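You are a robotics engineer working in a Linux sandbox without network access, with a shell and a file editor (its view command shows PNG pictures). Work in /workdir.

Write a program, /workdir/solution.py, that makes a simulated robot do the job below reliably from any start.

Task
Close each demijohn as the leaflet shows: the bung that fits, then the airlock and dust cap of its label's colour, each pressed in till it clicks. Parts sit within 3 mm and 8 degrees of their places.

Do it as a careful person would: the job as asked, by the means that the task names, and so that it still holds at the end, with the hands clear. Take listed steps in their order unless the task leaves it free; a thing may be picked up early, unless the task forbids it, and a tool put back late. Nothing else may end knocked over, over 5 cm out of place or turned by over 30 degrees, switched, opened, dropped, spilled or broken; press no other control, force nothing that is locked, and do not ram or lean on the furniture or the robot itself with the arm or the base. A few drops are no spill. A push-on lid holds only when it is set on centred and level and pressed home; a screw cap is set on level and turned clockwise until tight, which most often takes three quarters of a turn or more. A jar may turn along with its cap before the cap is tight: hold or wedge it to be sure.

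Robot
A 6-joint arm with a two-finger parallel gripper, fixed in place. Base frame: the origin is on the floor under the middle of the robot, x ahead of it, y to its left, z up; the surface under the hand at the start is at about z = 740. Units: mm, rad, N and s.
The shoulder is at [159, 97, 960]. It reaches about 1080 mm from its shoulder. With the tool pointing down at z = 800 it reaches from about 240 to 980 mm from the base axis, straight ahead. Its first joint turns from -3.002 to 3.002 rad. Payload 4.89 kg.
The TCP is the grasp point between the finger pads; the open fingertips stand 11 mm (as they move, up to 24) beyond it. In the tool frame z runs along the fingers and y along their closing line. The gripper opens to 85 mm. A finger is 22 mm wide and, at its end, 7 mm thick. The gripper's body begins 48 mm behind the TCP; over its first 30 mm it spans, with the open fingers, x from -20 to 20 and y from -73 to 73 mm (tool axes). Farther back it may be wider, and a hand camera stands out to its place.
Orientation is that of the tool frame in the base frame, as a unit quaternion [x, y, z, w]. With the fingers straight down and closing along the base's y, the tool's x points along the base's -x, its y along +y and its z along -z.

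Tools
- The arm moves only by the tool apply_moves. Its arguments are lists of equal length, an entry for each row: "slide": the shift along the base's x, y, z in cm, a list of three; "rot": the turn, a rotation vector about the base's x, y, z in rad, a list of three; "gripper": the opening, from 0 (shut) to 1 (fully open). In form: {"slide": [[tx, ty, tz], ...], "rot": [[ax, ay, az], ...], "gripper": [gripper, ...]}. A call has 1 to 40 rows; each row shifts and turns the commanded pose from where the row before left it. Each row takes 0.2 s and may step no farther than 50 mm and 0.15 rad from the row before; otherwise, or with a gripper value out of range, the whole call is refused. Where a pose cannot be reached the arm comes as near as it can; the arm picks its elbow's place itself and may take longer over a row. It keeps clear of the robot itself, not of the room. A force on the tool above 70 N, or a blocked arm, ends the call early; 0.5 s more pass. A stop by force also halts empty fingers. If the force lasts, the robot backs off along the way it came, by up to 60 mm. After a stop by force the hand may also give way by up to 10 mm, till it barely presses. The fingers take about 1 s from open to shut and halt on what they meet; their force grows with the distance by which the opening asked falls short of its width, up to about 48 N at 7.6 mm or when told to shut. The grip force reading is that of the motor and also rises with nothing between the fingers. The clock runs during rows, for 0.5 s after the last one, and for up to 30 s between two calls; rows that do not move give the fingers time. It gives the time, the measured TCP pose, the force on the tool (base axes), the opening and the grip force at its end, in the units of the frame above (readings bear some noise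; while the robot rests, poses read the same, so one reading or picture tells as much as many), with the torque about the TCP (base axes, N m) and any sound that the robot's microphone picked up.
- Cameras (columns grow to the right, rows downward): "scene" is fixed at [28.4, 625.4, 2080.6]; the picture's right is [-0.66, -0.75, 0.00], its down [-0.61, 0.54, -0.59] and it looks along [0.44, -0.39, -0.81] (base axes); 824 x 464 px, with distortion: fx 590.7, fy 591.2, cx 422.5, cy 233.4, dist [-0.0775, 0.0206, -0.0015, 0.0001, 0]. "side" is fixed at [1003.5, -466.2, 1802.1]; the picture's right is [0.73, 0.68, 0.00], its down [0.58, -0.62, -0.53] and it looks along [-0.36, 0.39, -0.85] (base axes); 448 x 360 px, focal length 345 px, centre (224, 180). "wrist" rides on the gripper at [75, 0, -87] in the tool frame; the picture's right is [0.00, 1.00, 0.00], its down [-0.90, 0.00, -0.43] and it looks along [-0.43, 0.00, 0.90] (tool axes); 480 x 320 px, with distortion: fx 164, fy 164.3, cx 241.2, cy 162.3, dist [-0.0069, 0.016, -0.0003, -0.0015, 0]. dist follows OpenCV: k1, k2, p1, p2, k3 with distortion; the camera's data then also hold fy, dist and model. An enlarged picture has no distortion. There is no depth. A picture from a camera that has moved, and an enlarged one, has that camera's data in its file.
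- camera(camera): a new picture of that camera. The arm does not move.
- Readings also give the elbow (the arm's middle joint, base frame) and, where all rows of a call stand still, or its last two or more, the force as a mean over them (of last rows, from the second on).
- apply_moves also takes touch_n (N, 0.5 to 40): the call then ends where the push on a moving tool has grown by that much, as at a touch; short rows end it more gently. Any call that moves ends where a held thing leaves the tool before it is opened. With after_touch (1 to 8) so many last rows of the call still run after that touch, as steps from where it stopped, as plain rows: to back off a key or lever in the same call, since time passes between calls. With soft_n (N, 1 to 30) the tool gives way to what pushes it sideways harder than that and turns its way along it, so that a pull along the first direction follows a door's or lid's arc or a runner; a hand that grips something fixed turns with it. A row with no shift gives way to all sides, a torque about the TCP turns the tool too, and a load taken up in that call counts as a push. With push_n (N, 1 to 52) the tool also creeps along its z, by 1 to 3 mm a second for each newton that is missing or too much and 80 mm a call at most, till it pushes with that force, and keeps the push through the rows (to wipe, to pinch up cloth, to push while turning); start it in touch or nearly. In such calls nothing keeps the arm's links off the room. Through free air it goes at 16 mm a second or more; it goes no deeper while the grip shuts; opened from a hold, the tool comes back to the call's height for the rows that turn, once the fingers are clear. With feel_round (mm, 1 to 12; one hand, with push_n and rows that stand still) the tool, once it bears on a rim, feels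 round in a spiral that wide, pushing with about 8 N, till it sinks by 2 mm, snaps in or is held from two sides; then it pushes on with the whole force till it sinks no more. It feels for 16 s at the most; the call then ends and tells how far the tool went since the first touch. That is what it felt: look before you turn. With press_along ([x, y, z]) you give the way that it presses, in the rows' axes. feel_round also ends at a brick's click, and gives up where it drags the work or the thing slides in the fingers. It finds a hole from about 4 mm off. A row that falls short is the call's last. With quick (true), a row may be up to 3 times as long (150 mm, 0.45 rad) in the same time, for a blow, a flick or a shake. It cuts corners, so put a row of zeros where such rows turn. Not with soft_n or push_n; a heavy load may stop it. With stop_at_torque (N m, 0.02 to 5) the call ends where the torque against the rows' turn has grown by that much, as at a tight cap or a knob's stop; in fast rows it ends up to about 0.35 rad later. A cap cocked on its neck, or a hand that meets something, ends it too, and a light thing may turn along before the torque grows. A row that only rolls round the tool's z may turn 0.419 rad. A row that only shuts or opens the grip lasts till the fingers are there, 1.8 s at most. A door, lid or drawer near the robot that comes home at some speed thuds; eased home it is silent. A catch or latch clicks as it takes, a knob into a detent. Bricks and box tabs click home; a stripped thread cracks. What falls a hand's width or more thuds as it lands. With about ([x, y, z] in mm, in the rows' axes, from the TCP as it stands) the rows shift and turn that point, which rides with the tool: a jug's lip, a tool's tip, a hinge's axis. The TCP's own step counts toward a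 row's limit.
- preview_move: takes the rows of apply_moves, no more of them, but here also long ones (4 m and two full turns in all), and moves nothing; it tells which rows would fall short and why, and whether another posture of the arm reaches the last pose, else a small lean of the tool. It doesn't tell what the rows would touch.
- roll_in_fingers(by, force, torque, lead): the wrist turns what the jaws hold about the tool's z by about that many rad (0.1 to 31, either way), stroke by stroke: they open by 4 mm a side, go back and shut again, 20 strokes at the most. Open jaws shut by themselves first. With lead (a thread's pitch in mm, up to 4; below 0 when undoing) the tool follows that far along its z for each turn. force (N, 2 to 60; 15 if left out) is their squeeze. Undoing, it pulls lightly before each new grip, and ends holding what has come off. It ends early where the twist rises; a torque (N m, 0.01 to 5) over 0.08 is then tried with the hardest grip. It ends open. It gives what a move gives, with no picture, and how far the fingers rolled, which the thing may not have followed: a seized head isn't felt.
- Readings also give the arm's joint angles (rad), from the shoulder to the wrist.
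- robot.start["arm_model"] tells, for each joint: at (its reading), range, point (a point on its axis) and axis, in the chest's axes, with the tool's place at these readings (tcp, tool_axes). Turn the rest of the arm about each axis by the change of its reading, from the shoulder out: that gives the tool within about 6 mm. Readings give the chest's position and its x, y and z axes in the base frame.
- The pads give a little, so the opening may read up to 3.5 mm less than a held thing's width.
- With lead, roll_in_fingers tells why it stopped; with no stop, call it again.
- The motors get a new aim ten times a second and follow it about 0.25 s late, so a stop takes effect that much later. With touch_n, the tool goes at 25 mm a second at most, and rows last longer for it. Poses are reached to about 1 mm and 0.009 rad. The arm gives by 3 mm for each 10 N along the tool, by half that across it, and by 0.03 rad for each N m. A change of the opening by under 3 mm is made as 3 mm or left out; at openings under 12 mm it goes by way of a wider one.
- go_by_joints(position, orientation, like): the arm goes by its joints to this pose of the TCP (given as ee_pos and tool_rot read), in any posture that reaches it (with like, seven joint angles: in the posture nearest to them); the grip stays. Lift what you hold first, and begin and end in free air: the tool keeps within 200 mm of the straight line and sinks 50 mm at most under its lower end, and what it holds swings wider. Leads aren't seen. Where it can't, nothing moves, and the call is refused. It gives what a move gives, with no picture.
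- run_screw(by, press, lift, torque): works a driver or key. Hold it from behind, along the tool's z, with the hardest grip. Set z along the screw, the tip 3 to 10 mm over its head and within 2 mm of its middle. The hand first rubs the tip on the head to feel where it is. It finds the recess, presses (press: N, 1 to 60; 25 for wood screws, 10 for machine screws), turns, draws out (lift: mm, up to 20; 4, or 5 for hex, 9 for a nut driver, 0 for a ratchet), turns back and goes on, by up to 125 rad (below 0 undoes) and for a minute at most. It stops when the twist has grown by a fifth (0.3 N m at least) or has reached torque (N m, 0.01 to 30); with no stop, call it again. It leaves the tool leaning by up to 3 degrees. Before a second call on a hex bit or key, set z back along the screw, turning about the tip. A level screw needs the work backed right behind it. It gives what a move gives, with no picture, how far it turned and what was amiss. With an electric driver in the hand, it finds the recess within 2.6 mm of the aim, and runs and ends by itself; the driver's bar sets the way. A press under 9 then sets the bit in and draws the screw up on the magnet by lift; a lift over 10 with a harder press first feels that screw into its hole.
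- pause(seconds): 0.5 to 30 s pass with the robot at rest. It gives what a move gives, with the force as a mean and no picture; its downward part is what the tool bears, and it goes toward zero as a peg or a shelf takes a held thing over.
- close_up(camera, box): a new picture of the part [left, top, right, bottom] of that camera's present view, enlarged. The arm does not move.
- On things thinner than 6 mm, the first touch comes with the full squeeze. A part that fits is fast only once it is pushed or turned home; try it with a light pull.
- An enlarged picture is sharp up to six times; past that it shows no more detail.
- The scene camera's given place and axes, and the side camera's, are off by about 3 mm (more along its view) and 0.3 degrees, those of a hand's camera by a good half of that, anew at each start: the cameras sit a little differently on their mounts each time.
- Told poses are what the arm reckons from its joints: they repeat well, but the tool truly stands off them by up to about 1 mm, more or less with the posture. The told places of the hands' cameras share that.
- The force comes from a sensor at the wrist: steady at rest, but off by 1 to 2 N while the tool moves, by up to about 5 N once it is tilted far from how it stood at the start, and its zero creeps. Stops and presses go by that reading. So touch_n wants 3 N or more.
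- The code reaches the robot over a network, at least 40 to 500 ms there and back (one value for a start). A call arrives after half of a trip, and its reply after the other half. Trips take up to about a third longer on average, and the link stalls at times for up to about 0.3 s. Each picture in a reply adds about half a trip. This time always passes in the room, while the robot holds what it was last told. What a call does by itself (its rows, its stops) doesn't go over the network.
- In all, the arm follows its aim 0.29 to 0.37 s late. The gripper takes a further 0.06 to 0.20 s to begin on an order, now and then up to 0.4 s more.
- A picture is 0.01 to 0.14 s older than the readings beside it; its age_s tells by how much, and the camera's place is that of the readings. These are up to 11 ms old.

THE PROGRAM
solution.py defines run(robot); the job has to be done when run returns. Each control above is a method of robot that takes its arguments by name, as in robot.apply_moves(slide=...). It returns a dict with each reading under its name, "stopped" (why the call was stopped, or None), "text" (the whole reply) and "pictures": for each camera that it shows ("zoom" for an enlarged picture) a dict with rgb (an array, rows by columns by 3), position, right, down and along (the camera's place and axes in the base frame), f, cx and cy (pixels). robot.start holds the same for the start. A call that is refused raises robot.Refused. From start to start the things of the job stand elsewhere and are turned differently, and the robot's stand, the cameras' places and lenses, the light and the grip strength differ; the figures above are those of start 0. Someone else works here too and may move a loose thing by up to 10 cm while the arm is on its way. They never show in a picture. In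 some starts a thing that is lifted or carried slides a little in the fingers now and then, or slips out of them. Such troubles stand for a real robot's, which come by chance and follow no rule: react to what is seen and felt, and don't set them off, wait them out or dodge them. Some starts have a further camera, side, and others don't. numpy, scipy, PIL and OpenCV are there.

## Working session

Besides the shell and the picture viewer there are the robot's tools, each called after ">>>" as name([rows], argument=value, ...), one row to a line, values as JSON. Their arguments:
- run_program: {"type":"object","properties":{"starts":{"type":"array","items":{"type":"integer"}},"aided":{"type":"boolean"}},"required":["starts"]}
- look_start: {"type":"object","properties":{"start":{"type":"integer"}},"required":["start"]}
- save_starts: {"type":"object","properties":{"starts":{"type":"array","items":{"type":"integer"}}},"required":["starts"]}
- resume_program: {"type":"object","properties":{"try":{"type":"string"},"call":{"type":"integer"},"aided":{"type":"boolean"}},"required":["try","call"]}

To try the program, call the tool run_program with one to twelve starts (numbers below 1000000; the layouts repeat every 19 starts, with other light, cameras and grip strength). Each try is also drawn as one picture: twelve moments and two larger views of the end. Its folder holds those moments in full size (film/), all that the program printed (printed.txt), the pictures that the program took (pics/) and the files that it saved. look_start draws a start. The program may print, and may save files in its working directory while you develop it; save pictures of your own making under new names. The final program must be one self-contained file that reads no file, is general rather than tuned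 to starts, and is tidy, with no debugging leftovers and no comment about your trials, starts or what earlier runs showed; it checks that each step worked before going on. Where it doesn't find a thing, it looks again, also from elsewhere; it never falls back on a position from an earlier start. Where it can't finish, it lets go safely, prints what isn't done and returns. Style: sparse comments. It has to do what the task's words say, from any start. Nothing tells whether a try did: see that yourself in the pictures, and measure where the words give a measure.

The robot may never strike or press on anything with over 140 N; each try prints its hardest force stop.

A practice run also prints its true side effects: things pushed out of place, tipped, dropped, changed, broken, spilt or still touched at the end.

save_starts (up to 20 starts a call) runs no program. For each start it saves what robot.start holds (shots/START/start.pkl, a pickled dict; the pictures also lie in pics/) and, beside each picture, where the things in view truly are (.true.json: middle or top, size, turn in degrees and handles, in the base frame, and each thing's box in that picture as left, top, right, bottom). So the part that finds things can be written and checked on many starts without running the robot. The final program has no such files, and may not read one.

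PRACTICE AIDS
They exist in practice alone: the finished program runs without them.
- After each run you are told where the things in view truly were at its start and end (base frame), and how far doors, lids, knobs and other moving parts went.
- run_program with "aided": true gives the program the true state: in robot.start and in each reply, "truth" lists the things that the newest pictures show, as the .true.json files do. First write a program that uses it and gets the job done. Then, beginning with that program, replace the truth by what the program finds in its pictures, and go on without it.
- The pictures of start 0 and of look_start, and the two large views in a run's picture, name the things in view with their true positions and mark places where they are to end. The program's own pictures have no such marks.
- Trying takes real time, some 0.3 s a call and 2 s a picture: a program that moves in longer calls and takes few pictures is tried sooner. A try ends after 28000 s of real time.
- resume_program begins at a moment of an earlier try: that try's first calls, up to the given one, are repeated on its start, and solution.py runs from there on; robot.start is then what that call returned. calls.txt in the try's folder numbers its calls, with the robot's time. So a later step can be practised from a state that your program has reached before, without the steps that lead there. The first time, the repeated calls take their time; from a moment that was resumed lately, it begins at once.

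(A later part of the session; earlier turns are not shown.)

View /workdir/runs/029_start226/film.png

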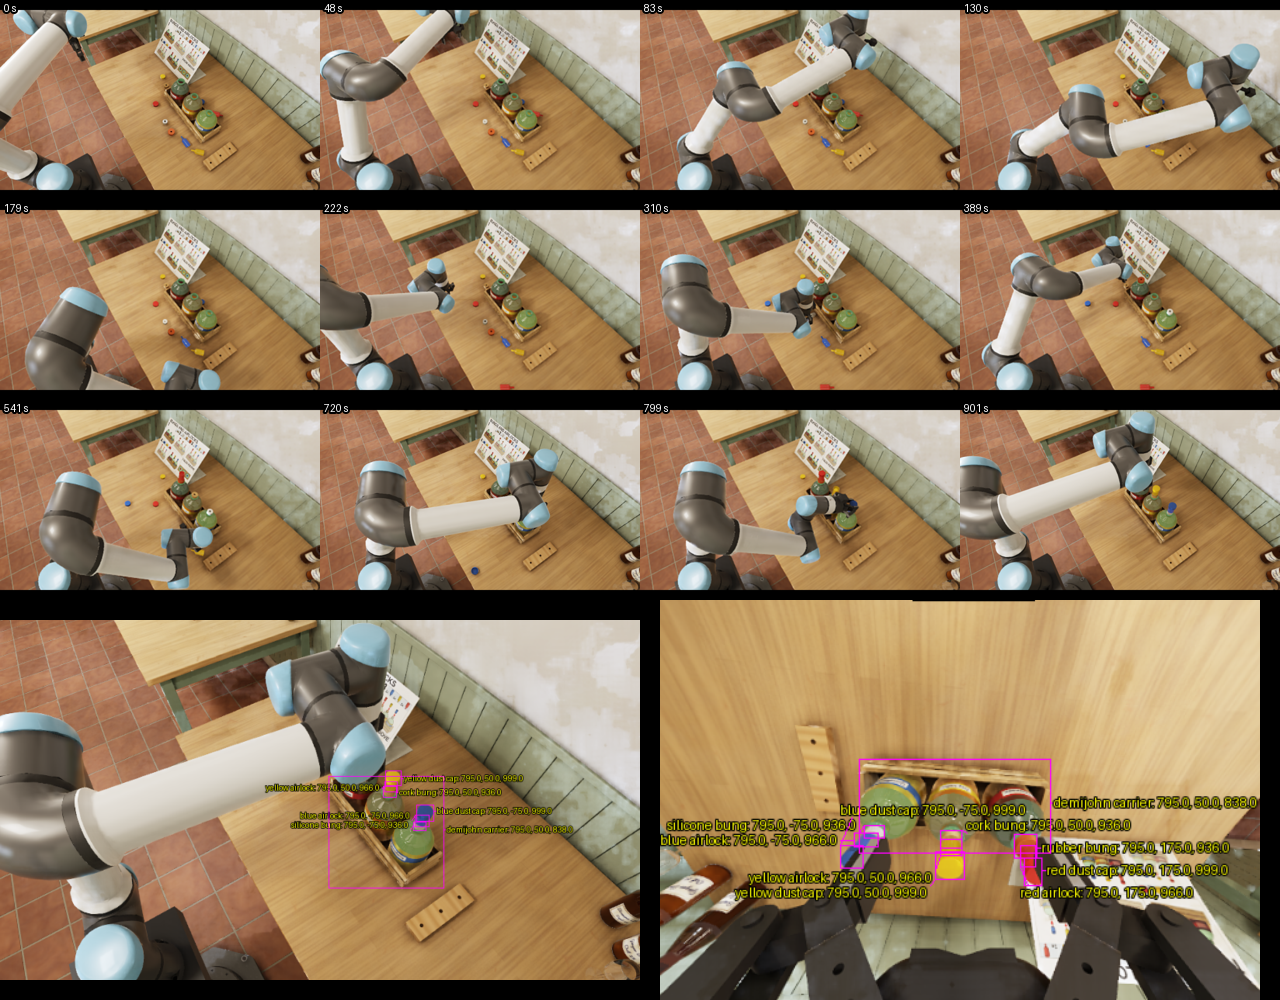

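```bash
cd /workdir && sed -n '/picked cork/,/top at/p' runs/029_start232/log.txt | cut -c1-190 | head -50; sed -n '105,110p' runs/029_start232/texts.txt | cut -c1-600; echo; for k in rubber cork silicone airlock cap; do echo -n "$k: "; grep -h "depth .*$k" runs/02[0-359]_*/log.txt | sed -E 's/.*depth [a-z ]+ (-?[0-9.]+) .*/\1/' | sort -n | tr '\n' ' ' | cut -c1-260; echo; done; grep -B1 "felt" runs/0[12][0-9]_*/log.txt | grep -v '^--' | sed -E 's/runs\///; s/log.txt.\[[^]]*\]//' | paste - - | cut -c1-190
```

```text
[102 p34 t250.4] picked cork bung straight True hold [ 0.3 -0.  18.3] [ 0.  0. -1.] gap 32.9 22.2
[104 p35 t259.4] hold cork bung ['e0.34 f0.98 s1.00 x0.05', 'e0.44 f0.99 s0.99 x0.05', 'e0.44 f1.00 s1.00 x0.05', 'e0.44 f1.00 s1.00 x0.05', 'e0.22 f1.00 s1.00 x0.04', 'e0.15 f0.98 s1.00 x0.
[105 p36 t259.4] mouth off [-0.2  0.   0.5]
[105 p36 t259.4] mouth e0.43 f0.74 s0.00 x0.16 
[108 p36 t267.2] depth cork bung 7.1 [-0.1  0.5  0.5]
[109 p36 t272.7] HEARD None STOP stopped in row 3: it sank and bears again, or is held from two sides; the commanded pose is now the measured one gap 32.9 at [490.2, 418.6, 959.7] F [0.2, 0.
[109 p36 t272.7] felt 6.9 [-0.1  0.3  7.2] [-0.2 -0.9 -6.9]
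[112 p37 t278.1] hold cork bung ['e0.44 f0.99 s1.00 x0.04', 'e0.45 f0.98 s1.00 x0.04'] moved [-0.   0.1  0. ] turned 0.0 gap 32.9 21.6 
[113 p38 t278.1] mouth off [-0.1  0.1  0.3]
[113 p38 t278.1] mouth e0.45 f0.71 s0.00 x0.17 
[116 p38 t285.1] depth cork bung 6.7 [0.2 0.9 0.5]
[117 p38 t290.5] HEARD None STOP stopped in row 3: it sank and bears again, or is held from two sides; the commanded pose is now the measured one gap 32.9 at [489.6, 418.9, 959.9] F [1.0, 1.
[117 p38 t290.5] felt 6.6 [-0.5  0.2  7.5] [-0.7 -0.5 -6.6]
[120 p39 t295.9] hold cork bung ['e0.45 f0.98 s1.00 x0.04', 'e0.45 f0.97 s1.00 x0.04'] moved [-0.3  0.2 -0. ] turned 0.0 gap 32.9 21.2 
[121 p40 t295.9] mouth off [-0.1  0.1  0.3]
[121 p40 t295.9] mouth e0.43 f0.74 s0.00 x0.17 
[127 p40 t307.2] depth cork bung 6.8 [-0.2  0.2  0.7]
[128 p40 t313.9] HEARD None STOP stopped in row 3: it sank and bears again, or is held from two sides; the commanded pose is now the measured one gap 32.9 at [490.4, 420.4, 959.8] F [-0.4, 0
[128 p40 t313.9] felt 6.6 [-1.9 -0.7  7.8] [-0.3  0.6 -6.6]
[131 p41 t319.3] hold cork bung ['e0.42 f0.97 s1.00 x0.04', 'e0.42 f0.97 s1.00 x0.04'] moved [0.4 0.2 0.1] turned 0.0 gap 32.9 21.7 
[132 p42 t319.3] mouth off [-0.4  0.1  0.3]
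[132 p42 t319.3] mouth e0.45 f0.76 s0.00 x0.17 
[136 p42 t327.6] depth cork bung 6.8 [-0.4  0.5  1.1]
[137 p42 t333.1] HEARD None STOP stopped in row 3: it sank and bears again, or is held from two sides; the commanded pose is now the measured one gap 32.9 at [489.9, 418.7, 959.8] F [1.0, 1.
[137 p42 t333.1] felt 6.7 [-0.6  0.2  7.5] [-0.4 -0.4 -6.7]
[138 p42 t334.6] put down cork bung
[140 p43 t341.7] hold cork bung ['e0.51 f0.96 s1.00 x0.04', 'e0.51 f0.97 s1.00 x0.04'] moved [-0.4  0.4  0.1] turned 0.0 gap 32.9 21.9 
[146 p44 t353.0] accept cork bung e0.47 f0.98 s1.00 x0.10 [ 51.7 539.4 755.1] [0. 0. 1.] 
[150 p44 t361.7] picked cork bung straight True hold [ 0.3 -0.  18.8] [-0. -0. -1.] gap 32.9 22.9
[152 p45 t369.4] hold cork bung ['e0.43 f0.99 s1.00 x0.05', 'e0.45 f0.98 s1.00 x0.06'] moved [ 0.5 -0.2  0.4] turned 0.0 gap 32.9 22.5 
[153 p46 t369.4] mouth off [-0.1  0.1  0.5]
[153 p46 t369.4] mouth e0.44 f0.76 s0.00 x0.18 
[158 p46 t378.5] depth cork bung 2.7 [-0.5 -0.2  0. ]
[159 p46 t381.3] HEARD None STOP stopped in row 3: it sank and bears again, or is held from two sides; the commanded pose is now the measured one gap 32.9 at [491.7, 420.5, 959.7] F [-0.5, 0
[159 p46 t381.3] felt 11.4 [-1.9 -1.4  6.8] [ -0.2   0.3 -11.4]
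[165 p46 t393.4] touch top [0.2 0.  1.2] [-0.3  0.2  0.4]
[169 p46 t398.9] HEARD snap STOP None gap 12.9 at [491.4, 419.4, 975.6] F [-5.2, -2.7, 28.3]
[169 p46 t398.9] pressed [491.4 419.4 975.6] [-5.3 -2.9 27.1] True
[169 p46 t398.9] top at [ 0.2 -0.1 -0. ]
105 close_up {'camera': 'wrist', 'box': [189, 89, 299, 162]}  
106 apply_moves {} (5, array([-35. , -19.4,  -6.9]), np.float64(28.2)) time: 263.1 | ee_pos: [491.0, 420.8, 989.0] | tool_rot: [-0.26, 0.966, -0.002, 0.0] | force: [-0.1, 0.9, -0.1] | mean force: [-0.21, 0.59, -0.43] | ft_torque: [-0.13, -0.04, 0.01] | finger_gap: 32.9 | finger_force: 21.8 | joint angles: [0.55, 0.286, 0.0, 1.639, 1.925, 1.574, 0.026]
107 apply_moves {} (3, array([ -0.1,  -0.7, -17.4]), np.float64(28.2)) time: 264.4 | ee_pos: [490.8, 419.9, 971.9] | tool_rot: [-0.26, 0.966, -0.002, 0.0] | force: [-0.4, 0.5, -0.8] | mean force: [-0.3, 0.63, -0.71] | ft_torque: [-0.08, -0.07, 0.0] | finger_gap: 32.9 | finger_force: 22.2 | joint angles: [0.55, 0.3, 0.0, 1.669, 1.969, 1.574, 0.024]
108 apply_moves {'touch_n': 12} (14, array([  0.,   0., -23.]), np.float64(28.2)) time: 267.2 | ee_pos: [490.6, 419.7, 959.5] | tool_rot: [-0.26, 0.966, 0.0, 0.001] | force: [-0.1, 0.5, 0.5] | ft_torque: [-0.09, -0.04, 0.01] | finger_gap: 32.9 | finger_force: 22.0 | joint angles: [0.548, 0.311, 0.0, 1.689, 2.002, 1.571, 0.023] | stopped in row 11: the force on the tool changed by as much as was asked; the commanded pose now lies on the row's line, as far along as the tool got
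109 apply_moves {'push_n': 12, 'feel_round': 4, 'press_along': [0, 0, -1]} (3, array([0., 0., 0.]), np.float64(28.2)) time: 272.7 | ee_pos: [490.2, 418.6, 959.7] | tool_rot: [-0.271, 0.962, 0.005, 0.01] | force: [0.2, 0.7, -0.8] | mean force: [-0.14, 0.29, 7.18] | ft_torque: [0.01, -0.06, 0.01] | finger_gap: 32.9 | finger_force: 21.9 | joint angles: [0.545, 0.298, 0.0, 1.712, 2.033, 1.567, -0.005] | the tool went since the first touch: [-0.3, -1.1, 0.1] | stopped in row 3: it sank and bears again, or is held from two sides; the commanded pose is now the measured one
110 apply_moves {} (4, array([ 0.,  0., 28.]), np.float64(28.2)) time: 274.3 | ee_pos: [490.4, 418.5, 987.9] | tool_rot: [-0.271, 0.962, 0.005, 0.01] | force: [-0.1, 0.2, -0.9] | mean force: [-0.41, 0.17, -0.9] | ft_torque: [-0.04, -0.02, -0.02] | finger_gap: 32.9 | finger_force: 21.4 | joint angles: [0.545, 0.272, 0.0, 1.669, 1.963, 1.567, -0.005]

rubber: 2.5 2.8 2.8 2.8 2.8 2.9 3.1 3.1 3.1 3.1 3.2 3.2 3.4 3.4 3.6 3.7 3.7 3.8 3.8 4.0 4.0 4.0 4.2 4.2 4.5 9.1 9.9 10.0 10.0 10.0 10.1 10.2 10.2 10.5 10.5 10.5 10.6 10.7 10.8 10.8 10.8 10.9 10.9 10.9 10.9 11.0 11.0 11.1 11.3 11.3 11.3 11.5 11.5 11.6 11.6 11.9 11.9 12

cork: -0.9 -0.5 -0.5 0.6 2.7 2.7 2.9 6.7 6.8 6.8 7.1 9.3 9.4 9.4 9.6 9.6 9.8 9.9 9.9 9.9 10.0 10.0 10.1 10.1 10.2 10.2 10.2 10.3 10.3 10.3 10.4 10.4 10.4 10.4 10.5 10.5 10.5 10.6 10.6 10.6 10.7 10.7 10.7 10.8 10.9 10.9 11.0 11.0 11.0 11.0 11.1 11.1 11.2 11.2 11.2 11

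silicone: 0.9 1.5 1.6 1.9 2.1 2.1 2.1 2.2 2.3 2.6 2.7 2.7 2.9 2.9 3.0 3.0 3.0 3.1 3.1 3.1 3.2 3.4 3.5 3.6 3.8 4.0 4.0 9.6 10.0 10.0 10.1 10.3 10.3 10.3 10.4 10.4 10.5 10.5 10.6 10.6 10.6 10.7 10.8 10.8 10.9 10.9 11.0 11.0 11.0 11.1 11.2 11.3 11.4 11.5 11.8 11.9 12.0 13.

airlock: -0.1 -0.0 0.0 0.3 1.5 18.3 18.4 18.4 18.5 18.5 18.5 18.5 18.5 18.5 18.6 18.7 18.7 18.7 18.7 18.7 18.7 18.7 18.7 18.8 18.8 18.8 18.8 18.8 18.8 18.8 18.8 18.8 18.8 18.8 18.8 18.8 18.8 18.8 18.8 18.8 18.8 18.9 18.9 18.9 18.9 18.9 18.9 18.9 18.9 18.9 18.9 18.9 18.

cap: -0.7 -0.6 -0.6 -0.5 -0.5 -0.5 -0.4 -0.4 5.0 5.7 5.9 6.0 6.4 6.5 6.6 6.7 6.7 6.9 6.9 7.0 7.0 7.0 7.2 7.2 7.2 7.2 7.3 7.3 7.3 7.3 7.3 7.3 7.3 7.3 7.3 7.3 7.3 7.3 7.4 7.4 7.4 7.4 7.4 7.4 7.4 7.4 7.4 7.4 7.4 7.4 7.4 7.4 7.4 7.4 7.5 7.5 7.5 7.5 7.5 7.5 7.5 7.5 7.5 

013_start14/ HEARD None STOP stopped in row 3: it sank and bears again, or is held from two sides; the commanded pose is now the measured one gap 28.4 at [368.8, -685.8, 959.5] F [-0.5, 0.8,
013_start14/ HEARD None STOP stopped in row 3: it sank and bears again, or is held from two sides; the commanded pose is now the measured one gap 33.1 at [456.8, -597.0, 959.4] F [-0.7, 0.0,
013_start14/ HEARD None STOP stopped in row 3: it sank and bears again, or is held from two sides; the commanded pose is now the measured one gap 38.0 at [548.3, -507.5, 960.8] F [0.0, 0.6, 
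013_start14/ HEARD None STOP stopped in row 3: it sank and bears again, or is held from two sides; the commanded pose is now the measured one gap 31.9 at [365.3, -671.8, 989.7] F [3.3, 1.2, 
013_start14/ HEARD None STOP stopped in row 3: it sank and bears again, or is held from two sides; the commanded pose is now the measured one gap 31.9 at [452.4, -585.4, 988.1] F [3.9, 1.0, 
013_start14/ depth red airlock 4.8 [1.5 2.7 0.5]	013_start14/ felt 18.9 [ 3.4  1.9 10. ] [ -1.8   0.4 -18.9]
013_start14/ HEARD None STOP stopped in row 3: it sank and bears again, or is held from two sides; the commanded pose is now the measured one gap 37.7 at [368.0, -686.8, 1017.7] F [0.3, 0.3,
013_start14/ HEARD snap STOP stopped in row 3: it sank and bears again, or is held from two sides; the commanded pose is now the measured one gap 38.0 at [544.6, -508.7, 1015.8] F [0.5, 0.9,
013_start3/ HEARD None STOP stopped in row 3: it sank and bears again, or is held from two sides; the commanded pose is now the measured one gap 28.0 at [690.4, -123.7, 961.0] F [0.7, -0.1, 
013_start3/ HEARD None STOP stopped in row 3: it sank and bears again, or is held from two sides; the commanded pose is now the measured one gap 39.7 at [692.6, 124.0, 957.7] F [-0.7, -0.2, 
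013_start3/ HEARD None STOP stopped in row 3: it sank and bears again, or is held from two sides; the commanded pose is now the measured one gap 34.4 at [694.4, -0.7, 958.3] F [0.8, -0.4, 1.
013_start3/ HEARD None STOP stopped in row 3: it sank and bears again, or is held from two sides; the commanded pose is now the measured one gap 31.2 at [679.4, 125.0, 983.7] F [-1.1, -1.4, 
013_start3/ HEARD snap STOP stopped in row 3: it sank and bears again, or is held from two sides; the commanded pose is now the measured one gap 31.7 at [681.7, 2.2, 984.7] F [-0.4, -0.6, 3.
013_start3/ depth blue dust cap -1.5 [0.7 0.2 0.9]	013_start3/ felt -1.4 [0.4 0.5 8. ] [ 0.5 -0.7  1.4]
013_start3/ depth blue dust cap -1.9 [0.9 0.6 1.5]	013_start3/ felt -1.8 [0.5 0.7 7.9] [ 0.1 -0.7  1.8]
013_start3/ depth blue dust cap -1.5 [0.5 0.7 1.2]	013_start3/ felt -1.4 [0.3 0.6 8.2] [0.4 0.4 1.4]
013_start3/ depth blue dust cap -1.9 [0.5 0.4 1.6]	013_start3/ felt -1.8 [0.5 0.6 8.2] [-0.2  0.3  1.8]
013_start3/ depth blue dust cap -0.7 [ 0.7 -0.2  2.2]	013_start3/ felt -0.7 [0.5 0.4 9. ] [0.  0.1 0.7]
013_start3/ depth blue dust cap -0.5 [1.1 0.3 2.4]	013_start3/ felt -0.4 [0.7 0.3 9. ] [ 0.  -0.3  0.4]
013_start3/ depth blue dust cap -0.1 [0.7 0.7 2.3]	013_start3/ felt -0.0 [0.4 0.5 9.2] [ 0.6 -0.2  0. ]
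013_start3/ depth blue dust cap -0.2 [0.5 0.4 1.9]	013_start3/ felt -0.2 [0.6 0.5 9.2] [0.9 0.4 0.2]
013_start3/ depth blue dust cap -1.0 [ 1.  -0.3  2.5]	013_start3/ felt -1.0 [0.6 0.2 9.3] [-0.2  0.1  1. ]
013_start3/ depth blue dust cap -1.2 [0.5 0.4 2.3]	013_start3/ felt -1.2 [0.7 0.2 9.4] [0.2 0.5 1.2]
013_start3/ depth blue dust cap -1.2 [ 0.3 -0.2  2.8]	013_start3/ felt -1.1 [0.3 0.1 9.4] [0.6 0.1 1.1]
013_start3/ depth blue dust cap -1.5 [0.9 0.2 2.6]	013_start3/ felt -1.4 [ 0.4 -0.1  9.5] [ 0.8 -0.2  1.4]
013_start3/ depth blue dust cap -0.5 [ 0.4 -0.7  2.8]	013_start3/ felt -0.4 [ 0.4 -0.1  9.8] [ 0.5 -0.4  0.4]
013_start3/ depth blue dust cap -2.0 [ 0.6 -0.2  2.8]	013_start3/ felt -1.9 [ 0.5 -0.2  9.7] [ 0.2 -0.6  1.9]
013_start3/ depth blue dust cap -0.8 [0.  0.1 2.6]	013_start3/ felt -0.7 [0.2 0.1 9.6] [ 1.  -0.2  0.7]
013_start3/ depth blue dust cap -0.5 [ 0.5 -0.5  2.7]	013_start3/ felt -0.4 [0.1 0.1 9.4] [1.1 0.2 0.4]
013_start3/ HEARD snap STOP stopped in row 3: it sank and bears again, or is held from two sides; the commanded pose is now the measured one gap 37.6 at [694.4, -0.5, 1015.8] F [0.6, 0.8, 3.
014_start0/ HEARD None STOP stopped in row 3: it sank and bears again, or is held from two sides; the commanded pose is now the measured one gap 39.9 at [680.4, 77.4, 957.6] F [-0.5, 1.5, 2.
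014_start0/ HEARD None STOP stopped in row 3: it sank and bears again, or is held from two sides; the commanded pose is now the measured one gap 34.3 at [683.5, -45.7, 959.2] F [-1.2, 0.6, 2
014_start17/ HEARD None STOP stopped in row 3: it sank and bears again, or is held from two sides; the commanded pose is now the measured one gap 34.1 at [782.2, 52.4, 956.6] F [-0.4, -0.6, 
014_start5/ HEARD None STOP stopped in row 3: it sank and bears again, or is held from two sides; the commanded pose is now the measured one gap 34.5 at [383.2, -653.7, 957.2] F [-2.7, 0.1, 
014_start8/ HEARD None STOP stopped in row 3: it sank and bears again, or is held from two sides; the commanded pose is now the measured one gap 40.0 at [426.4, 534.7, 954.2] F [2.6, 2.0, 1.
015_start0/ HEARD None STOP stopped in row 3: it sank and bears again, or is held from two sides; the commanded pose is now the measured one gap 29.0 at [683.2, -168.0, 952.2] F [-0.7, 0.7, 
015_start0/ HEARD None STOP stopped in row 3: it sank and bears again, or is held from two sides; the commanded pose is now the measured one gap 37.6 at [687.6, -171.3, 1007.9] F [-0.7, 0.5,
015_start17/ HEARD None STOP stopped in row 3: it sank and bears again, or is held from two sides; the commanded pose is now the measured one gap 34.5 at [780.4, 52.7, 956.3] F [-0.1, 0.1, -
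015_start5/ HEARD None STOP stopped in row 3: it sank and bears again, or is held from two sides; the commanded pose is now the measured one gap 29.2 at [294.6, -741.6, 956.6] F [-2.6, 0.3, 
015_start5/ HEARD None STOP stopped in row 3: it sank and bears again, or is held from two sides; the commanded pose is now the measured one gap 34.5 at [380.3, -652.4, 955.0] F [-2.6, -0.1,
015_start5/ HEARD None STOP stopped in row 3: it sank and bears again, or is held from two sides; the commanded pose is now the measured one gap 40.0 at [468.7, -566.1, 956.0] F [-2.2, -0.6,
015_start5/ HEARD None STOP stopped in row 3: it sank and bears again, or is held from two sides; the commanded pose is now the measured one gap 31.5 at [293.0, -745.4, 983.8] F [-3.4, 0.1, 
015_start5/ HEARD None STOP stopped in row 3: it sank and bears again, or is held from two sides; the commanded pose is now the measured one gap 37.3 at [295.6, -748.0, 1008.1] F [-1.9, 0.6,
015_start8/ HEARD None STOP stopped in row 3: it sank and bears again, or is held from two sides; the commanded pose is now the measured one gap 28.3 at [594.5, 359.4, 954.1] F [3.7, 2.8, 3.
015_start8/ HEARD None STOP stopped in row 3: it sank and bears again, or is held from two sides; the commanded pose is now the measured one gap 40.0 at [429.1, 537.2, 956.1] F [2.8, 2.0, 1.
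015_start8/ depth blue dust cap 1.8 [4.2 3.7 3.6]	015_start8/ felt 2.0 [ 3.9  4.4 10.4] [ 0.2  0.1 -2. ]
015_start8/ depth blue dust cap 0.7 [3.9 3.8 3.4]	015_start8/ felt 0.7 [ 3.9  3.8 10.3] [-0.4 -0.6 -0.7]
015_start8/ depth blue dust cap 1.9 [3.9 3.8 3.2]	015_start8/ felt 1.8 [ 4.   3.8 10.4] [ 0.6  1.4 -1.8]
015_start8/ depth blue dust cap 0.5 [4.3 3.8 3.4]	015_start8/ felt 0.8 [ 3.9  3.7 10.2] [ 0.4  0.2 -0.8]
015_start8/ HEARD None STOP stopped in row 3: it sank and bears again, or is held from two sides; the commanded pose is now the measured one gap 37.6 at [608.0, 363.8, 1007.5] F [2.2, 2.9, 4
016_start2/ HEARD None STOP stopped in row 3: it sank and bears again, or is held from two sides; the commanded pose is now the measured one gap 38.8 at [692.9, 223.7, 958.4] F [1.1, 0.6, 1.
016_start2/ HEARD None STOP stopped in row 3: it sank and bears again, or is held from two sides; the commanded pose is now the measured one gap 28.1 at [694.3, -26.0, 959.5] F [1.3, 1.8, 0.
< truncated lines 109-183 >
..._start2/ depth red dust cap -0.1 [-1.1  1.3  3.2]	024_start2/ felt -0.1 [-0.5  1.5  9.1] [-2.   1.6  0.1]
024_start2/ depth red dust cap -0.3 [-1.7  1.2  2.7]	024_start2/ felt -0.2 [-0.6  1.5  9.3] [-1.2  1.5  0.2]
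024_start2/ depth red dust cap -0.6 [-0.4  1.4  2.5]	024_start2/ felt -0.3 [-0.4  1.5  9.2] [-0.9  2.9  0.3]
024_start2/ depth red dust cap -0.3 [0.1 1.7 3.1]	024_start2/ felt -0.2 [-0.9  0.8  9.2] [-2.7  3.2  0.2]
024_start2/ depth red dust cap -0.4 [-0.1  1.7  1.8]	024_start2/ felt -0.5 [-0.7  0.9  9.3] [-4.   3.1  0.5]
024_start2/ depth red dust cap -0.3 [-0.7  1.5  2.3]	024_start2/ felt 0.1 [-0.7  0.8  9.2] [-3.8  3.  -0.1]
024_start2/ depth red dust cap -0.3 [-0.1  0.9  2.5]	024_start2/ felt -0.2 [-0.4  0.9  9.2] [0.4 3.4 0.2]
024_start2/ depth red dust cap -0.4 [-1.5  0.8  2.1]	024_start2/ felt -0.2 [-1.1  1.1  9.3] [-3.6  3.2  0.2]
024_start2/ depth red dust cap -0.5 [-0.4  1.1  3.1]	024_start2/ felt -0.4 [-1.2  0.7  9.4] [-3.5  3.   0.4]
024_start2/ depth red dust cap -0.0 [-0.4  1.6  3.5]	024_start2/ felt 0.2 [-0.8  1.1  9.5] [-0.5  2.5 -0.2]
024_start2/ depth red dust cap -0.8 [-0.5  1.5  3.4]	024_start2/ felt -0.6 [-0.8  0.6  9.6] [-4.4  2.5  0.6]
024_start2/ depth red dust cap -0.6 [0.5 1.3 2.5]	024_start2/ felt -0.2 [-0.3  1.   9.5] [-0.7  0.1  0.2]
024_start2/ depth red dust cap -0.3 [-0.6  0.3  3.8]	024_start2/ felt -0.2 [-1.   0.8  9.7] [-3.8 -0.9  0.2]
024_start2/ depth red dust cap -0.7 [-0.4  1.1  2.2]	024_start2/ felt -0.5 [-1.3  0.6  9.6] [-4.9  3.3  0.5]
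024_start2/ depth red dust cap -0.3 [-0.8  1.3  3.3]	024_start2/ felt -0.1 [-0.8  0.8  9.4] [-4.7  0.4  0.1]
024_start2/ depth red dust cap -0.3 [-0.9  1.   3.2]	024_start2/ felt -0.3 [-1.1  0.8  9.4] [-6.7 -0.3  0.3]
024_start2/ depth red dust cap -0.6 [-0.5  1.6  2.8]	024_start2/ felt -0.4 [-1.2  0.8  9.4] [-1.3  3.2  0.4]
024_start2/ depth red dust cap -0.2 [-1.3  1.9  3. ]	024_start2/ felt -0.2 [-1.3  0.9  9.5] [-5.7  2.5  0.2]
024_start2/ depth red dust cap -0.1 [-0.9  1.3  3.8]	024_start2/ felt -0.2 [-1.1  0.8  9.7] [-3.3  2.8  0.2]
024_start2/ depth red dust cap -0.3 [-1.2  0.7  3.2]	024_start2/ felt -0.5 [-1.2  0.7  9.6] [-4.6  2.1  0.5]
024_start2/ depth red dust cap -0.5 [-1.3  1.   3.8]	024_start2/ felt -0.3 [-1.2  0.8  9.7] [-4.7  2.6  0.3]
024_start2/ depth red dust cap -0.1 [-0.9  1.7  2.4]	024_start2/ felt -0.0 [-1.3  0.8  9.7] [-2.1  2.9  0. ]
024_start2/ depth red dust cap -0.6 [-0.8  1.   4. ]	024_start2/ felt -0.2 [-1.3  0.6 10. ] [-3.2  2.6  0.2]
024_start2/ depth red dust cap -0.0 [-1.4  1.3  2.1]	024_start2/ felt -0.0 [-1.6  0.9  9.8] [-2.8  3.   0. ]
024_start2/ depth red dust cap -0.5 [-0.6  1.7  2.9]	024_start2/ felt -0.4 [-1.6  0.8  9.8] [-2.3  2.7  0.4]
024_start2/ depth red dust cap -0.2 [-1.3  1.7  3.1]	024_start2/ felt -0.4 [-1.5  1.3  9.7] [-0.6  3.3  0.4]
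024_start2/ depth red dust cap -0.3 [-1.3  1.1  3.1]	024_start2/ felt -0.4 [-1.2  1.4  9.8] [-2.2  3.2  0.4]
024_start2/ depth red dust cap -0.3 [-1.   1.5  3. ]	024_start2/ felt -0.2 [-1.8  1.1  9.6] [-3.9  3.3  0.2]
024_start2/ depth red dust cap -0.4 [-0.8  1.3  3.2]	024_start2/ felt -0.2 [-1.2  1.   9.7] [-0.5  2.6  0.2]
024_start2/ depth yellow dust cap -0.3 [-2.   1.3  3. ]	024_start2/ felt -0.2 [-1.8  1.4  9.7] [-4.1  0.6  0.2]
024_start2/ depth yellow dust cap -0.3 [-1.9  1.4  3.2]	024_start2/ felt -0.2 [-1.8  1.   9.8] [0.9 3.6 0.2]
024_start2/ depth yellow dust cap 0.3 [-2.5  1.4  3.2]	024_start2/ felt 0.3 [-1.6  1.3  9.8] [-1.6  1.8 -0.3]
024_start2/ depth yellow dust cap -0.3 [-1.2  1.5  3.7]	024_start2/ felt -0.3 [-1.7  1.3  9.9] [-2.7  0.2  0.3]
024_start2/ depth red dust cap -0.5 [-2.   1.5  2.6]	024_start2/ felt -0.5 [-1.9  1.6  9.9] [-2.6  3.4  0.5]
024_start2/ depth red dust cap -0.6 [-1.3  1.9  4.3]	024_start2/ felt -0.3 [-1.8  1.5 10. ] [-2.2  3.   0.3]
024_start2/ depth red dust cap -0.1 [-1.   2.1  3.6]	024_start2/ felt -0.2 [-1.2  1.9  9.9] [-0.7  1.8  0.2]
024_start2/ depth red dust cap -0.3 [-1.7  2.2  3.6]	024_start2/ felt -0.1 [-1.6  2.  10.1] [-3.5  1.1  0.1]
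024_start2/ depth red dust cap -0.2 [-0.2  1.9  3.8]	024_start2/ felt -0.1 [-1.5  1.8  9.9] [-3.3  2.5  0.1]
024_start2/ depth red dust cap -0.1 [-1.7  2.1  2.9]	024_start2/ felt -0.0 [-1.5  1.8  9.8] [-5.3  0.5  0. ]
024_start2/ depth red dust cap -0.6 [-1.3  2.3  3.2]	024_start2/ felt -0.4 [-1.5  1.9 10. ] [-4.1  2.7  0.4]
024_start2/ depth red dust cap -0.3 [-0.3  1.8  3.3]	024_start2/ felt -0.0 [-1.7  1.3 10. ] [-1.4  3.2  0. ]
024_start2/ depth red dust cap -0.3 [-1.5  1.4  2.7]	024_start2/ felt -0.3 [-1.6  1.5 10. ] [-4.3  3.1  0.3]
024_start2/ depth red dust cap -0.9 [-1.3  2.   3.3]	024_start2/ felt -0.6 [-1.5  1.8  9.9] [-3.  -0.7  0.6]
024_start2/ depth red dust cap -0.3 [-1.3  2.4  3.7]	024_start2/ felt -0.3 [-1.6  1.8  9.9] [-5.1  3.2  0.3]
024_start2/ depth red dust cap -0.6 [-1.2  1.1  2.7]	024_start2/ felt -0.5 [-1.8  1.4  9.8] [-5.5  3.   0.5]
024_start2/ depth red dust cap -0.5 [-0.8  1.7  3.5]	024_start2/ felt -0.5 [-1.7  1.6 10. ] [-2.   2.8  0.5]
024_start2/ depth red dust cap -0.3 [-1.7  1.8  3.5]	024_start2/ felt 0.0 [-1.4  1.9  9.9] [-3.   2.9 -0. ]
024_start2/ depth red dust cap -0.4 [-1.5  1.4  2.9]	024_start2/ felt -0.3 [-1.6  1.6 10. ] [-1.3  2.6  0.3]
024_start2/ depth red dust cap -0.5 [-1.1  2.5  3.5]	024_start2/ felt -0.3 [-1.7  1.3  9.9] [-5.   2.5  0.3]
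024_start2/ depth red dust cap -0.9 [-1.1  1.8  2.9]	024_start2/ felt -0.7 [-1.5  1.5  9.7] [-5.5  2.6  0.7]
024_start2/ depth red dust cap -0.2 [-1.1  1.9  3.3]	024_start2/ felt -0.1 [-1.6  1.3 10. ] [-5.9  2.6  0.1]
024_start2/ depth red dust cap -0.4 [-1.   2.2  3. ]	024_start2/ felt -0.5 [-1.4  1.8  9.8] [-5.6 -1.4  0.5]
024_start2/ depth red dust cap -0.4 [-1.7  2.   2.8]	024_start2/ felt -0.2 [-1.4  1.9  9.9] [-1.3  2.2  0.2]
024_start2/ depth red dust cap -1.4 [-1.8  2.8  3.6]	024_start2/ felt -1.2 [-1.   2.1 10. ] [-0.8  2.2  1.2]
024_start2/ depth red dust cap -0.9 [-1.6  2.7  2.5]	024_start2/ felt -0.8 [-1.4  1.7  9.9] [-2.4  2.7  0.8]
024_start2/ depth red dust cap -0.5 [-1.4  3.   3.2]	024_start2/ felt -0.3 [-1.2  1.7  9.8] [-3.7  2.1  0.3]
024_start2/ depth red dust cap -0.2 [-1.2  2.1  4.3]	024_start2/ felt -0.3 [-1.3  1.7 10. ] [-2.2  3.1  0.3]
024_start2/ depth red dust cap -0.4 [-1.3  2.6  2.8]	024_start2/ felt -0.2 [-1.7  1.6  9.9] [-6.3  2.2  0.2]
024_start2/ depth red dust cap -0.4 [-1.9  1.9  3.8]	024_start2/ felt -0.2 [-1.3  1.6  9.9] [-2.2  1.8  0.2]
024_start2/ depth red dust cap -0.3 [-2.   1.9  3. ]	024_start2/ felt -0.4 [-1.7  2.  10. ] [-2.2  3.1  0.4]
024_start2/ depth red dust cap -0.7 [-1.2  1.6  3.5]	024_start2/ felt -0.7 [-1.5  1.9  9.8] [-1.7  2.8  0.7]
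024_start2/ depth red dust cap -0.8 [-1.8  3.3  3.3]	024_start2/ felt -0.8 [-1.1  2.4  9.8] [-2.3  0.7  0.8]
024_start2/ depth red dust cap -0.7 [-2.   2.5  2.1]	024_start2/ felt -0.7 [-1.3  2.5  9.7] [-0.5  2.6  0.7]
024_start2/ depth red dust cap -0.5 [-1.5  2.9  2.5]	024_start2/ felt -0.6 [-1.8  2.1  9.9] [-5.3 -1.7  0.6]
024_start2/ depth red dust cap -0.2 [-1.5  2.7  3.4]	024_start2/ felt -0.2 [-1.9  1.8  9.8] [-4.   2.9  0.2]
024_start2/ depth red dust cap -1.1 [-1.7  2.8  2.8]	024_start2/ felt -0.9 [-1.7  2.4  9.7] [-0.7  2.3  0.9]
024_start2/ depth red dust cap -0.5 [-2.   2.2  2.1]	024_start2/ felt -0.5 [-2.   2.1  9.7] [-2.9  3.1  0.5]
024_start2/ depth red dust cap -0.6 [-1.2  2.5  2.9]	024_start2/ felt -0.3 [-1.8  2.   9.6] [-1.3  3.   0.3]
024_start2/ depth red dust cap -0.6 [-0.6  2.   2.2]	024_start2/ felt -0.6 [-1.6  1.9  9.6] [-3.4  3.1  0.6]
024_start2/ depth red dust cap -0.3 [-1.8  2.6  2.2]	024_start2/ felt -0.3 [-1.7  2.1  9.5] [-2.7  2.7  0.3]
024_start2/ depth red dust cap -0.3 [-2.1  2.9  3.8]	024_start2/ felt -0.1 [-1.8  1.9  9.6] [-3.4  2.8  0.1]
024_start2/ depth red dust cap -0.4 [-2.3  2.5  2.5]	024_start2/ felt -0.3 [-2.   1.8  9.4] [-2.3  2.7  0.3]
024_start2/ depth red dust cap -0.3 [-1.6  2.2  3.5]	024_start2/ felt -0.4 [-2.4  1.6  9.4] [-1.1  3.3  0.4]
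024_start2/ depth red dust cap -0.0 [-1.9  2.2  2.3]	024_start2/ felt -0.1 [-1.8  2.2  9.5] [-2.7  3.3  0.1]
024_start2/ depth red dust cap -0.7 [-1.3  2.8  3.4]	024_start2/ felt -0.5 [-2.2  1.7  9.6] [-3.9  2.7  0.5]
024_start2/ depth red dust cap -0.2 [-1.1  2.3  2.3]	024_start2/ felt -0.5 [-2.3  1.6  9.4] [-4.2  2.6  0.5]
024_start2/ depth red dust cap -0.2 [-1.3  2.4  3. ]	024_start2/ felt -0.2 [-2.1  1.8  9.4] [-2.4  3.1  0.2]
024_start2/ depth red dust cap -0.3 [-1.4  2.7  2.8]	024_start2/ felt -0.4 [-2.   1.5  9.5] [-3.5  3.3  0.4]
024_start2/ depth red dust cap -0.3 [-1.8  2.4  2.4]	024_start2/ felt -0.5 [-2.1  1.4  9.6] [-3.4  3.1  0.5]
024_start2/ depth red dust cap -0.2 [-2.2  1.6  2.2]	024_start2/ felt -0.2 [-2.2  1.6  9.8] [-3.6  2.8  0.2]
024_start2/ depth red dust cap -0.2 [-0.8  2.5  3.5]	024_start2/ felt -0.1 [-2.   1.3  9.6] [-1.3  3.4  0.1]
024_start2/ depth red dust cap -0.4 [-2.4  2.   2.6]	024_start2/ felt -0.4 [-1.9  2.   9.7] [-0.7  1.4  0.4]
024_start2/ depth red dust cap -0.4 [-1.6  2.   3.5]	024_start2/ felt -0.3 [-2.4  1.4  9.6] [-1.6  2.8  0.3]
024_start2/ depth red dust cap -0.5 [-2.4  2.5  3.5]	024_start2/ felt -0.1 [-2.4  1.8  9.6] [-2.9  2.1  0.1]
024_start2/ depth red dust cap -0.4 [-1.6  2.   3.3]	024_start2/ felt -0.1 [-2.6  1.6  9.4] [-3.4  3.   0.1]
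024_start2/ depth red dust cap -0.3 [-1.8  1.6  3. ]	024_start2/ felt -0.1 [-2.2  1.6  9.3] [-1.5  2.8  0.1]
024_start2/ depth red dust cap -0.9 [-2.6  1.8  3.5]	024_start2/ felt -0.8 [-2.4  2.1  9.4] [-1.7  2.5  0.8]
024_start2/ depth red dust cap -0.5 [-2.1  1.9  2.7]	024_start2/ felt -0.5 [-2.3  1.9  9.4] [-5.4  0.1  0.5]
024_start2/ depth red dust cap -0.5 [-2.7  2.3  3.5]	024_start2/ felt -0.4 [-2.4  1.8  9.5] [-2.3  3.1  0.4]
024_start9/ HEARD None STOP stopped in row 3: it sank and bears again, or is held from two sides; the commanded pose is now the measured one gap 39.6 at [572.7, -393.4, 956.2] F [-1.8, 1.6, 
025_start213/ HEARD None STOP stopped in row 3: it sank and bears again, or is held from two sides; the commanded pose is now the measured one gap 28.5 at [579.4, 331.4, 959.8] F [0.6, 0.8, 
025_start215/ HEARD None STOP stopped in row 3: it sank and bears again, or is held from two sides; the commanded pose is now the measured one gap 40.0 at [793.6, 124.2, 958.7] F [0.5, 0.2, 
025_start216/ depth silicone bung 3.8 [ 0.5  0.7 -0.6]	025_start216/ felt 11.0 [0.6 0.5 7.1] [  0.7  -0.  -11. ]
025_start217/ HEARD None STOP stopped in row 3: it sank and bears again, or is held from two sides; the commanded pose is now the measured one gap 28.4 at [614.3, 366.4, 959.7] F [0.3, 0.4, 
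025_start218/ HEARD None STOP stopped in row 3: it sank and bears again, or is held from two sides; the commanded pose is now the measured one gap 29.2 at [402.5, -578.7, 959.2] F [0.4, 0.0,
025_start219/ HEARD None STOP stopped in row 3: it sank and bears again, or is held from two sides; the commanded pose is now the measured one gap 27.9 at [645.0, -523.9, 959.8] F [0.6, -0.4
025_start219/ depth cork bung 2.9 [-0.5 -0.3  0.5]	025_start219/ felt 10.6 [ 0.3 -0.4  7.1] [ -0.4   0.8 -10.6]
025_start219/ HEARD None STOP stopped in row 3: it sank and bears again, or is held from two sides; the commanded pose is now the measured one gap 38.7 at [646.0, -275.6, 960.2] F [0.0, -0.5
025_start221/ depth rubber bung 4.2 [-1.  -0.2 -0.8]	025_start221/ felt 11.1 [-0.2 -0.2  6.8] [ -1.2   0.9 -11.1]
025_start222/ HEARD None STOP stopped in row 3: it sank and bears again, or is held from two sides; the commanded pose is now the measured one gap 31.6 at [434.6, -603.8, 983.8] F [-0.9, -0.
029_start224/ HEARD None STOP stopped in row 3: it sank and bears again, or is held from two sides; the commanded pose is now the measured one gap 40.0 at [756.1, -296.2, 958.5] F [1.1, 0.5,
029_start224/ HEARD None STOP stopped in row 3: it sank and bears again, or is held from two sides; the commanded pose is now the measured one gap 33.6 at [667.7, -384.1, 960.0] F [0.7, 0.9,
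029_start224/ HEARD None STOP stopped in row 3: it sank and bears again, or is held from two sides; the commanded pose is now the measured one gap 28.2 at [579.9, -472.6, 959.7] F [0.4, -0.3
029_start224/ HEARD None STOP stopped in row 3: it sank and bears again, or is held from two sides; the commanded pose is now the measured one gap 31.7 at [573.0, -461.4, 982.7] F [0.7, 0.8,
029_start227/ HEARD None STOP stopped in row 3: it sank and bears again, or is held from two sides; the commanded pose is now the measured one gap 28.9 at [543.1, 508.4, 959.8] F [0.7, 1.4, 
029_start228/ depth rubber bung 3.7 [ 0.2 -0.4 -0.7]	029_start228/ felt 11.2 [ 1.9 -0.   7. ] [ -1.4  -0.2 -11.2]
029_start229/ HEARD None STOP stopped in row 3: it sank and bears again, or is held from two sides; the commanded pose is now the measured one gap 28.5 at [744.5, -25.0, 959.9] F [-0.1, -0.1
029_start229/ HEARD None STOP stopped in row 3: it sank and bears again, or is held from two sides; the commanded pose is now the measured one gap 31.7 at [730.3, 227.2, 980.4] F [-0.7, -0.6
029_start230/ HEARD None STOP stopped in row 3: it sank and bears again, or is held from two sides; the commanded pose is now the measured one gap 38.8 at [695.1, 225.8, 958.4] F [-0.3, -0.5
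029_start231/ HEARD None STOP stopped in row 3: it sank and bears again, or is held from two sides; the commanded pose is now the measured one gap 39.5 at [694.2, 125.4, 959.4] F [0.4, -0.2,
029_start232/ HEARD None STOP stopped in row 3: it sank and bears again, or is held from two sides; the commanded pose is now the measured one gap 32.9 at [490.2, 418.6, 959.7] F [0.2, 0.7, 
029_start232/ HEARD None STOP stopped in row 3: it sank and bears again, or is held from two sides; the commanded pose is now the measured one gap 32.9 at [489.6, 418.9, 959.9] F [1.0, 1.4, 
029_start232/ HEARD None STOP stopped in row 3: it sank and bears again, or is held from two sides; the commanded pose is now the measured one gap 32.9 at [490.4, 420.4, 959.8] F [-0.4, 0.4,
029_start232/ HEARD None STOP stopped in row 3: it sank and bears again, or is held from two sides; the commanded pose is now the measured one gap 32.9 at [489.9, 418.7, 959.8] F [1.0, 1.5, 
029_start232/ HEARD None STOP stopped in row 3: it sank and bears again, or is held from two sides; the commanded pose is now the measured one gap 32.9 at [491.7, 420.5, 959.7] F [-0.5, 0.0,
029_start233/ HEARD None STOP stopped in row 3: it sank and bears again, or is held from two sides; the commanded pose is now the measured one gap 28.1 at [297.4, -756.9, 959.9] F [0.1, 1.2,
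029_start233/ HEARD None STOP stopped in row 3: it sank and bears again, or is held from two sides; the commanded pose is now the measured one gap 38.3 at [473.8, -578.8, 959.0] F [0.4, 0.1,
029_start234/ HEARD None STOP stopped in row 3: it sank and bears again, or is held from two sides; the commanded pose is now the measured one gap 40.0 at [793.4, 123.5, 958.9] F [1.3, 0.0, 
```

```bash
cd /workdir; ls; cat dev/build.sh; grep -n "sinks" dev/*.py | head -30
```

```text
dev
my
pics
runs
shots
solution.py
start0
#!/bin/bash
cd /workdir/dev
if [ "$1" = final ]; then cat a_geom.py b_arm.py c_room.py d_vision.py e_job.py | grep -v 'self\.log(' > ../solution.py
else cat a_geom.py b_arm.py c_room.py d_vision.py e_job.py z_spy.py > ../solution.py; fi
python3 -c "import ast;ast.parse(open('/workdir/solution.py').read())"; wc -l ../solution.py
dev/a_geom.py:126:    sinks: float        # how far its lower end goes below the rim that takes it
dev/c_room.py:11:        return sum(2 * part.half - part.sinks for part in self.fitted)
dev/e_job.py:298:        sunk = mouth[2] - top - shape.half + jar.fitted[-1].sinks if jar.fitted else 0
dev/e_job.py:313:        return jar.top + (part.half - part.sinks) * UP
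dev/e_job.py:464:                self.travel(p + (part.sinks + 26) * UP + self.plan.look_offset(R), R)
dev/e_job.py:474:            arm.line(arm.p - (part.sinks + 8) * UP, step=2, touch_n=12)
dev/e_job.py:476:            if mouth[2] - (arm.p + arm.R @ foot)[2] < part.sinks / 2:
dev/e_job.py:479:            if mouth[2] - (arm.p + arm.R @ foot)[2] > part.sinks / 2:
dev/last_solution.py:113:    sinks: float        # how far its lower end goes below the rim that takes it
dev/last_solution.py:1109:        sunk = mouth[2] - top - shape.half + jar.fitted[-1].sinks if jar.fitted else 0
dev/last_solution.py:1121:        return jar.rim + (jar.stack - part.sinks + part.half) * UP
dev/last_solution.py:1231:                self.travel(p + (part.sinks + 26) * UP + self.look_offset(R), R)
dev/last_solution.py:1239:            arm.line(arm.p - (part.sinks + 8) * UP, step=2, touch_n=12)
dev/last_solution.py:1293:        jar.stack += 2 * part.half - part.sinks
dev/old2_e_job.py:280:        sunk = mouth[2] - top - shape.half + jar.fitted[-1].sinks if jar.fitted else 0
dev/old2_e_job.py:292:        return jar.top + (part.half - part.sinks) * UP
dev/old2_e_job.py:417:                self.travel(p + (part.sinks + 26) * UP + self.look_offset(R), R)
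dev/old2_e_job.py:427:            arm.line(arm.p - (part.sinks + 8) * UP, step=2, touch_n=12)
dev/old2_e_job.py:429:            if mouth[2] - (arm.p + arm.R @ foot)[2] < part.sinks / 2:
dev/old2_e_job.py:432:            if mouth[2] - (arm.p + arm.R @ foot)[2] > part.sinks / 2:
dev/old3_e_job.py:288:        sunk = mouth[2] - top - shape.half + jar.fitted[-1].sinks if jar.fitted else 0
dev/old3_e_job.py:303:        return jar.top + (part.half - part.sinks) * UP
dev/old3_e_job.py:432:                self.travel(p + (part.sinks + 26) * UP + self.plan.look_offset(R), R)
dev/old3_e_job.py:442:            arm.line(arm.p - (part.sinks + 8) * UP, step=2, touch_n=12)
dev/old3_e_job.py:444:            if mouth[2] - (arm.p + arm.R @ foot)[2] < part.sinks / 2:
dev/old3_e_job.py:447:            if mouth[2] - (arm.p + arm.R @ foot)[2] > part.sinks / 2:
dev/old_e_job.py:46:        return jar.rim + (jar.stack - part.sinks + part.half) * UP
dev/old_e_job.py:148:        self.travel(p + (part.sinks + 25) * UP - 40 * R[:, 0], R)
dev/old_e_job.py:155:        arm.line(arm.p - (part.sinks + 8) * UP, step=2, touch_n=12)
dev/old_e_job.py:201:                jar.stack = stack + 2 * part.half - part.sinks
```

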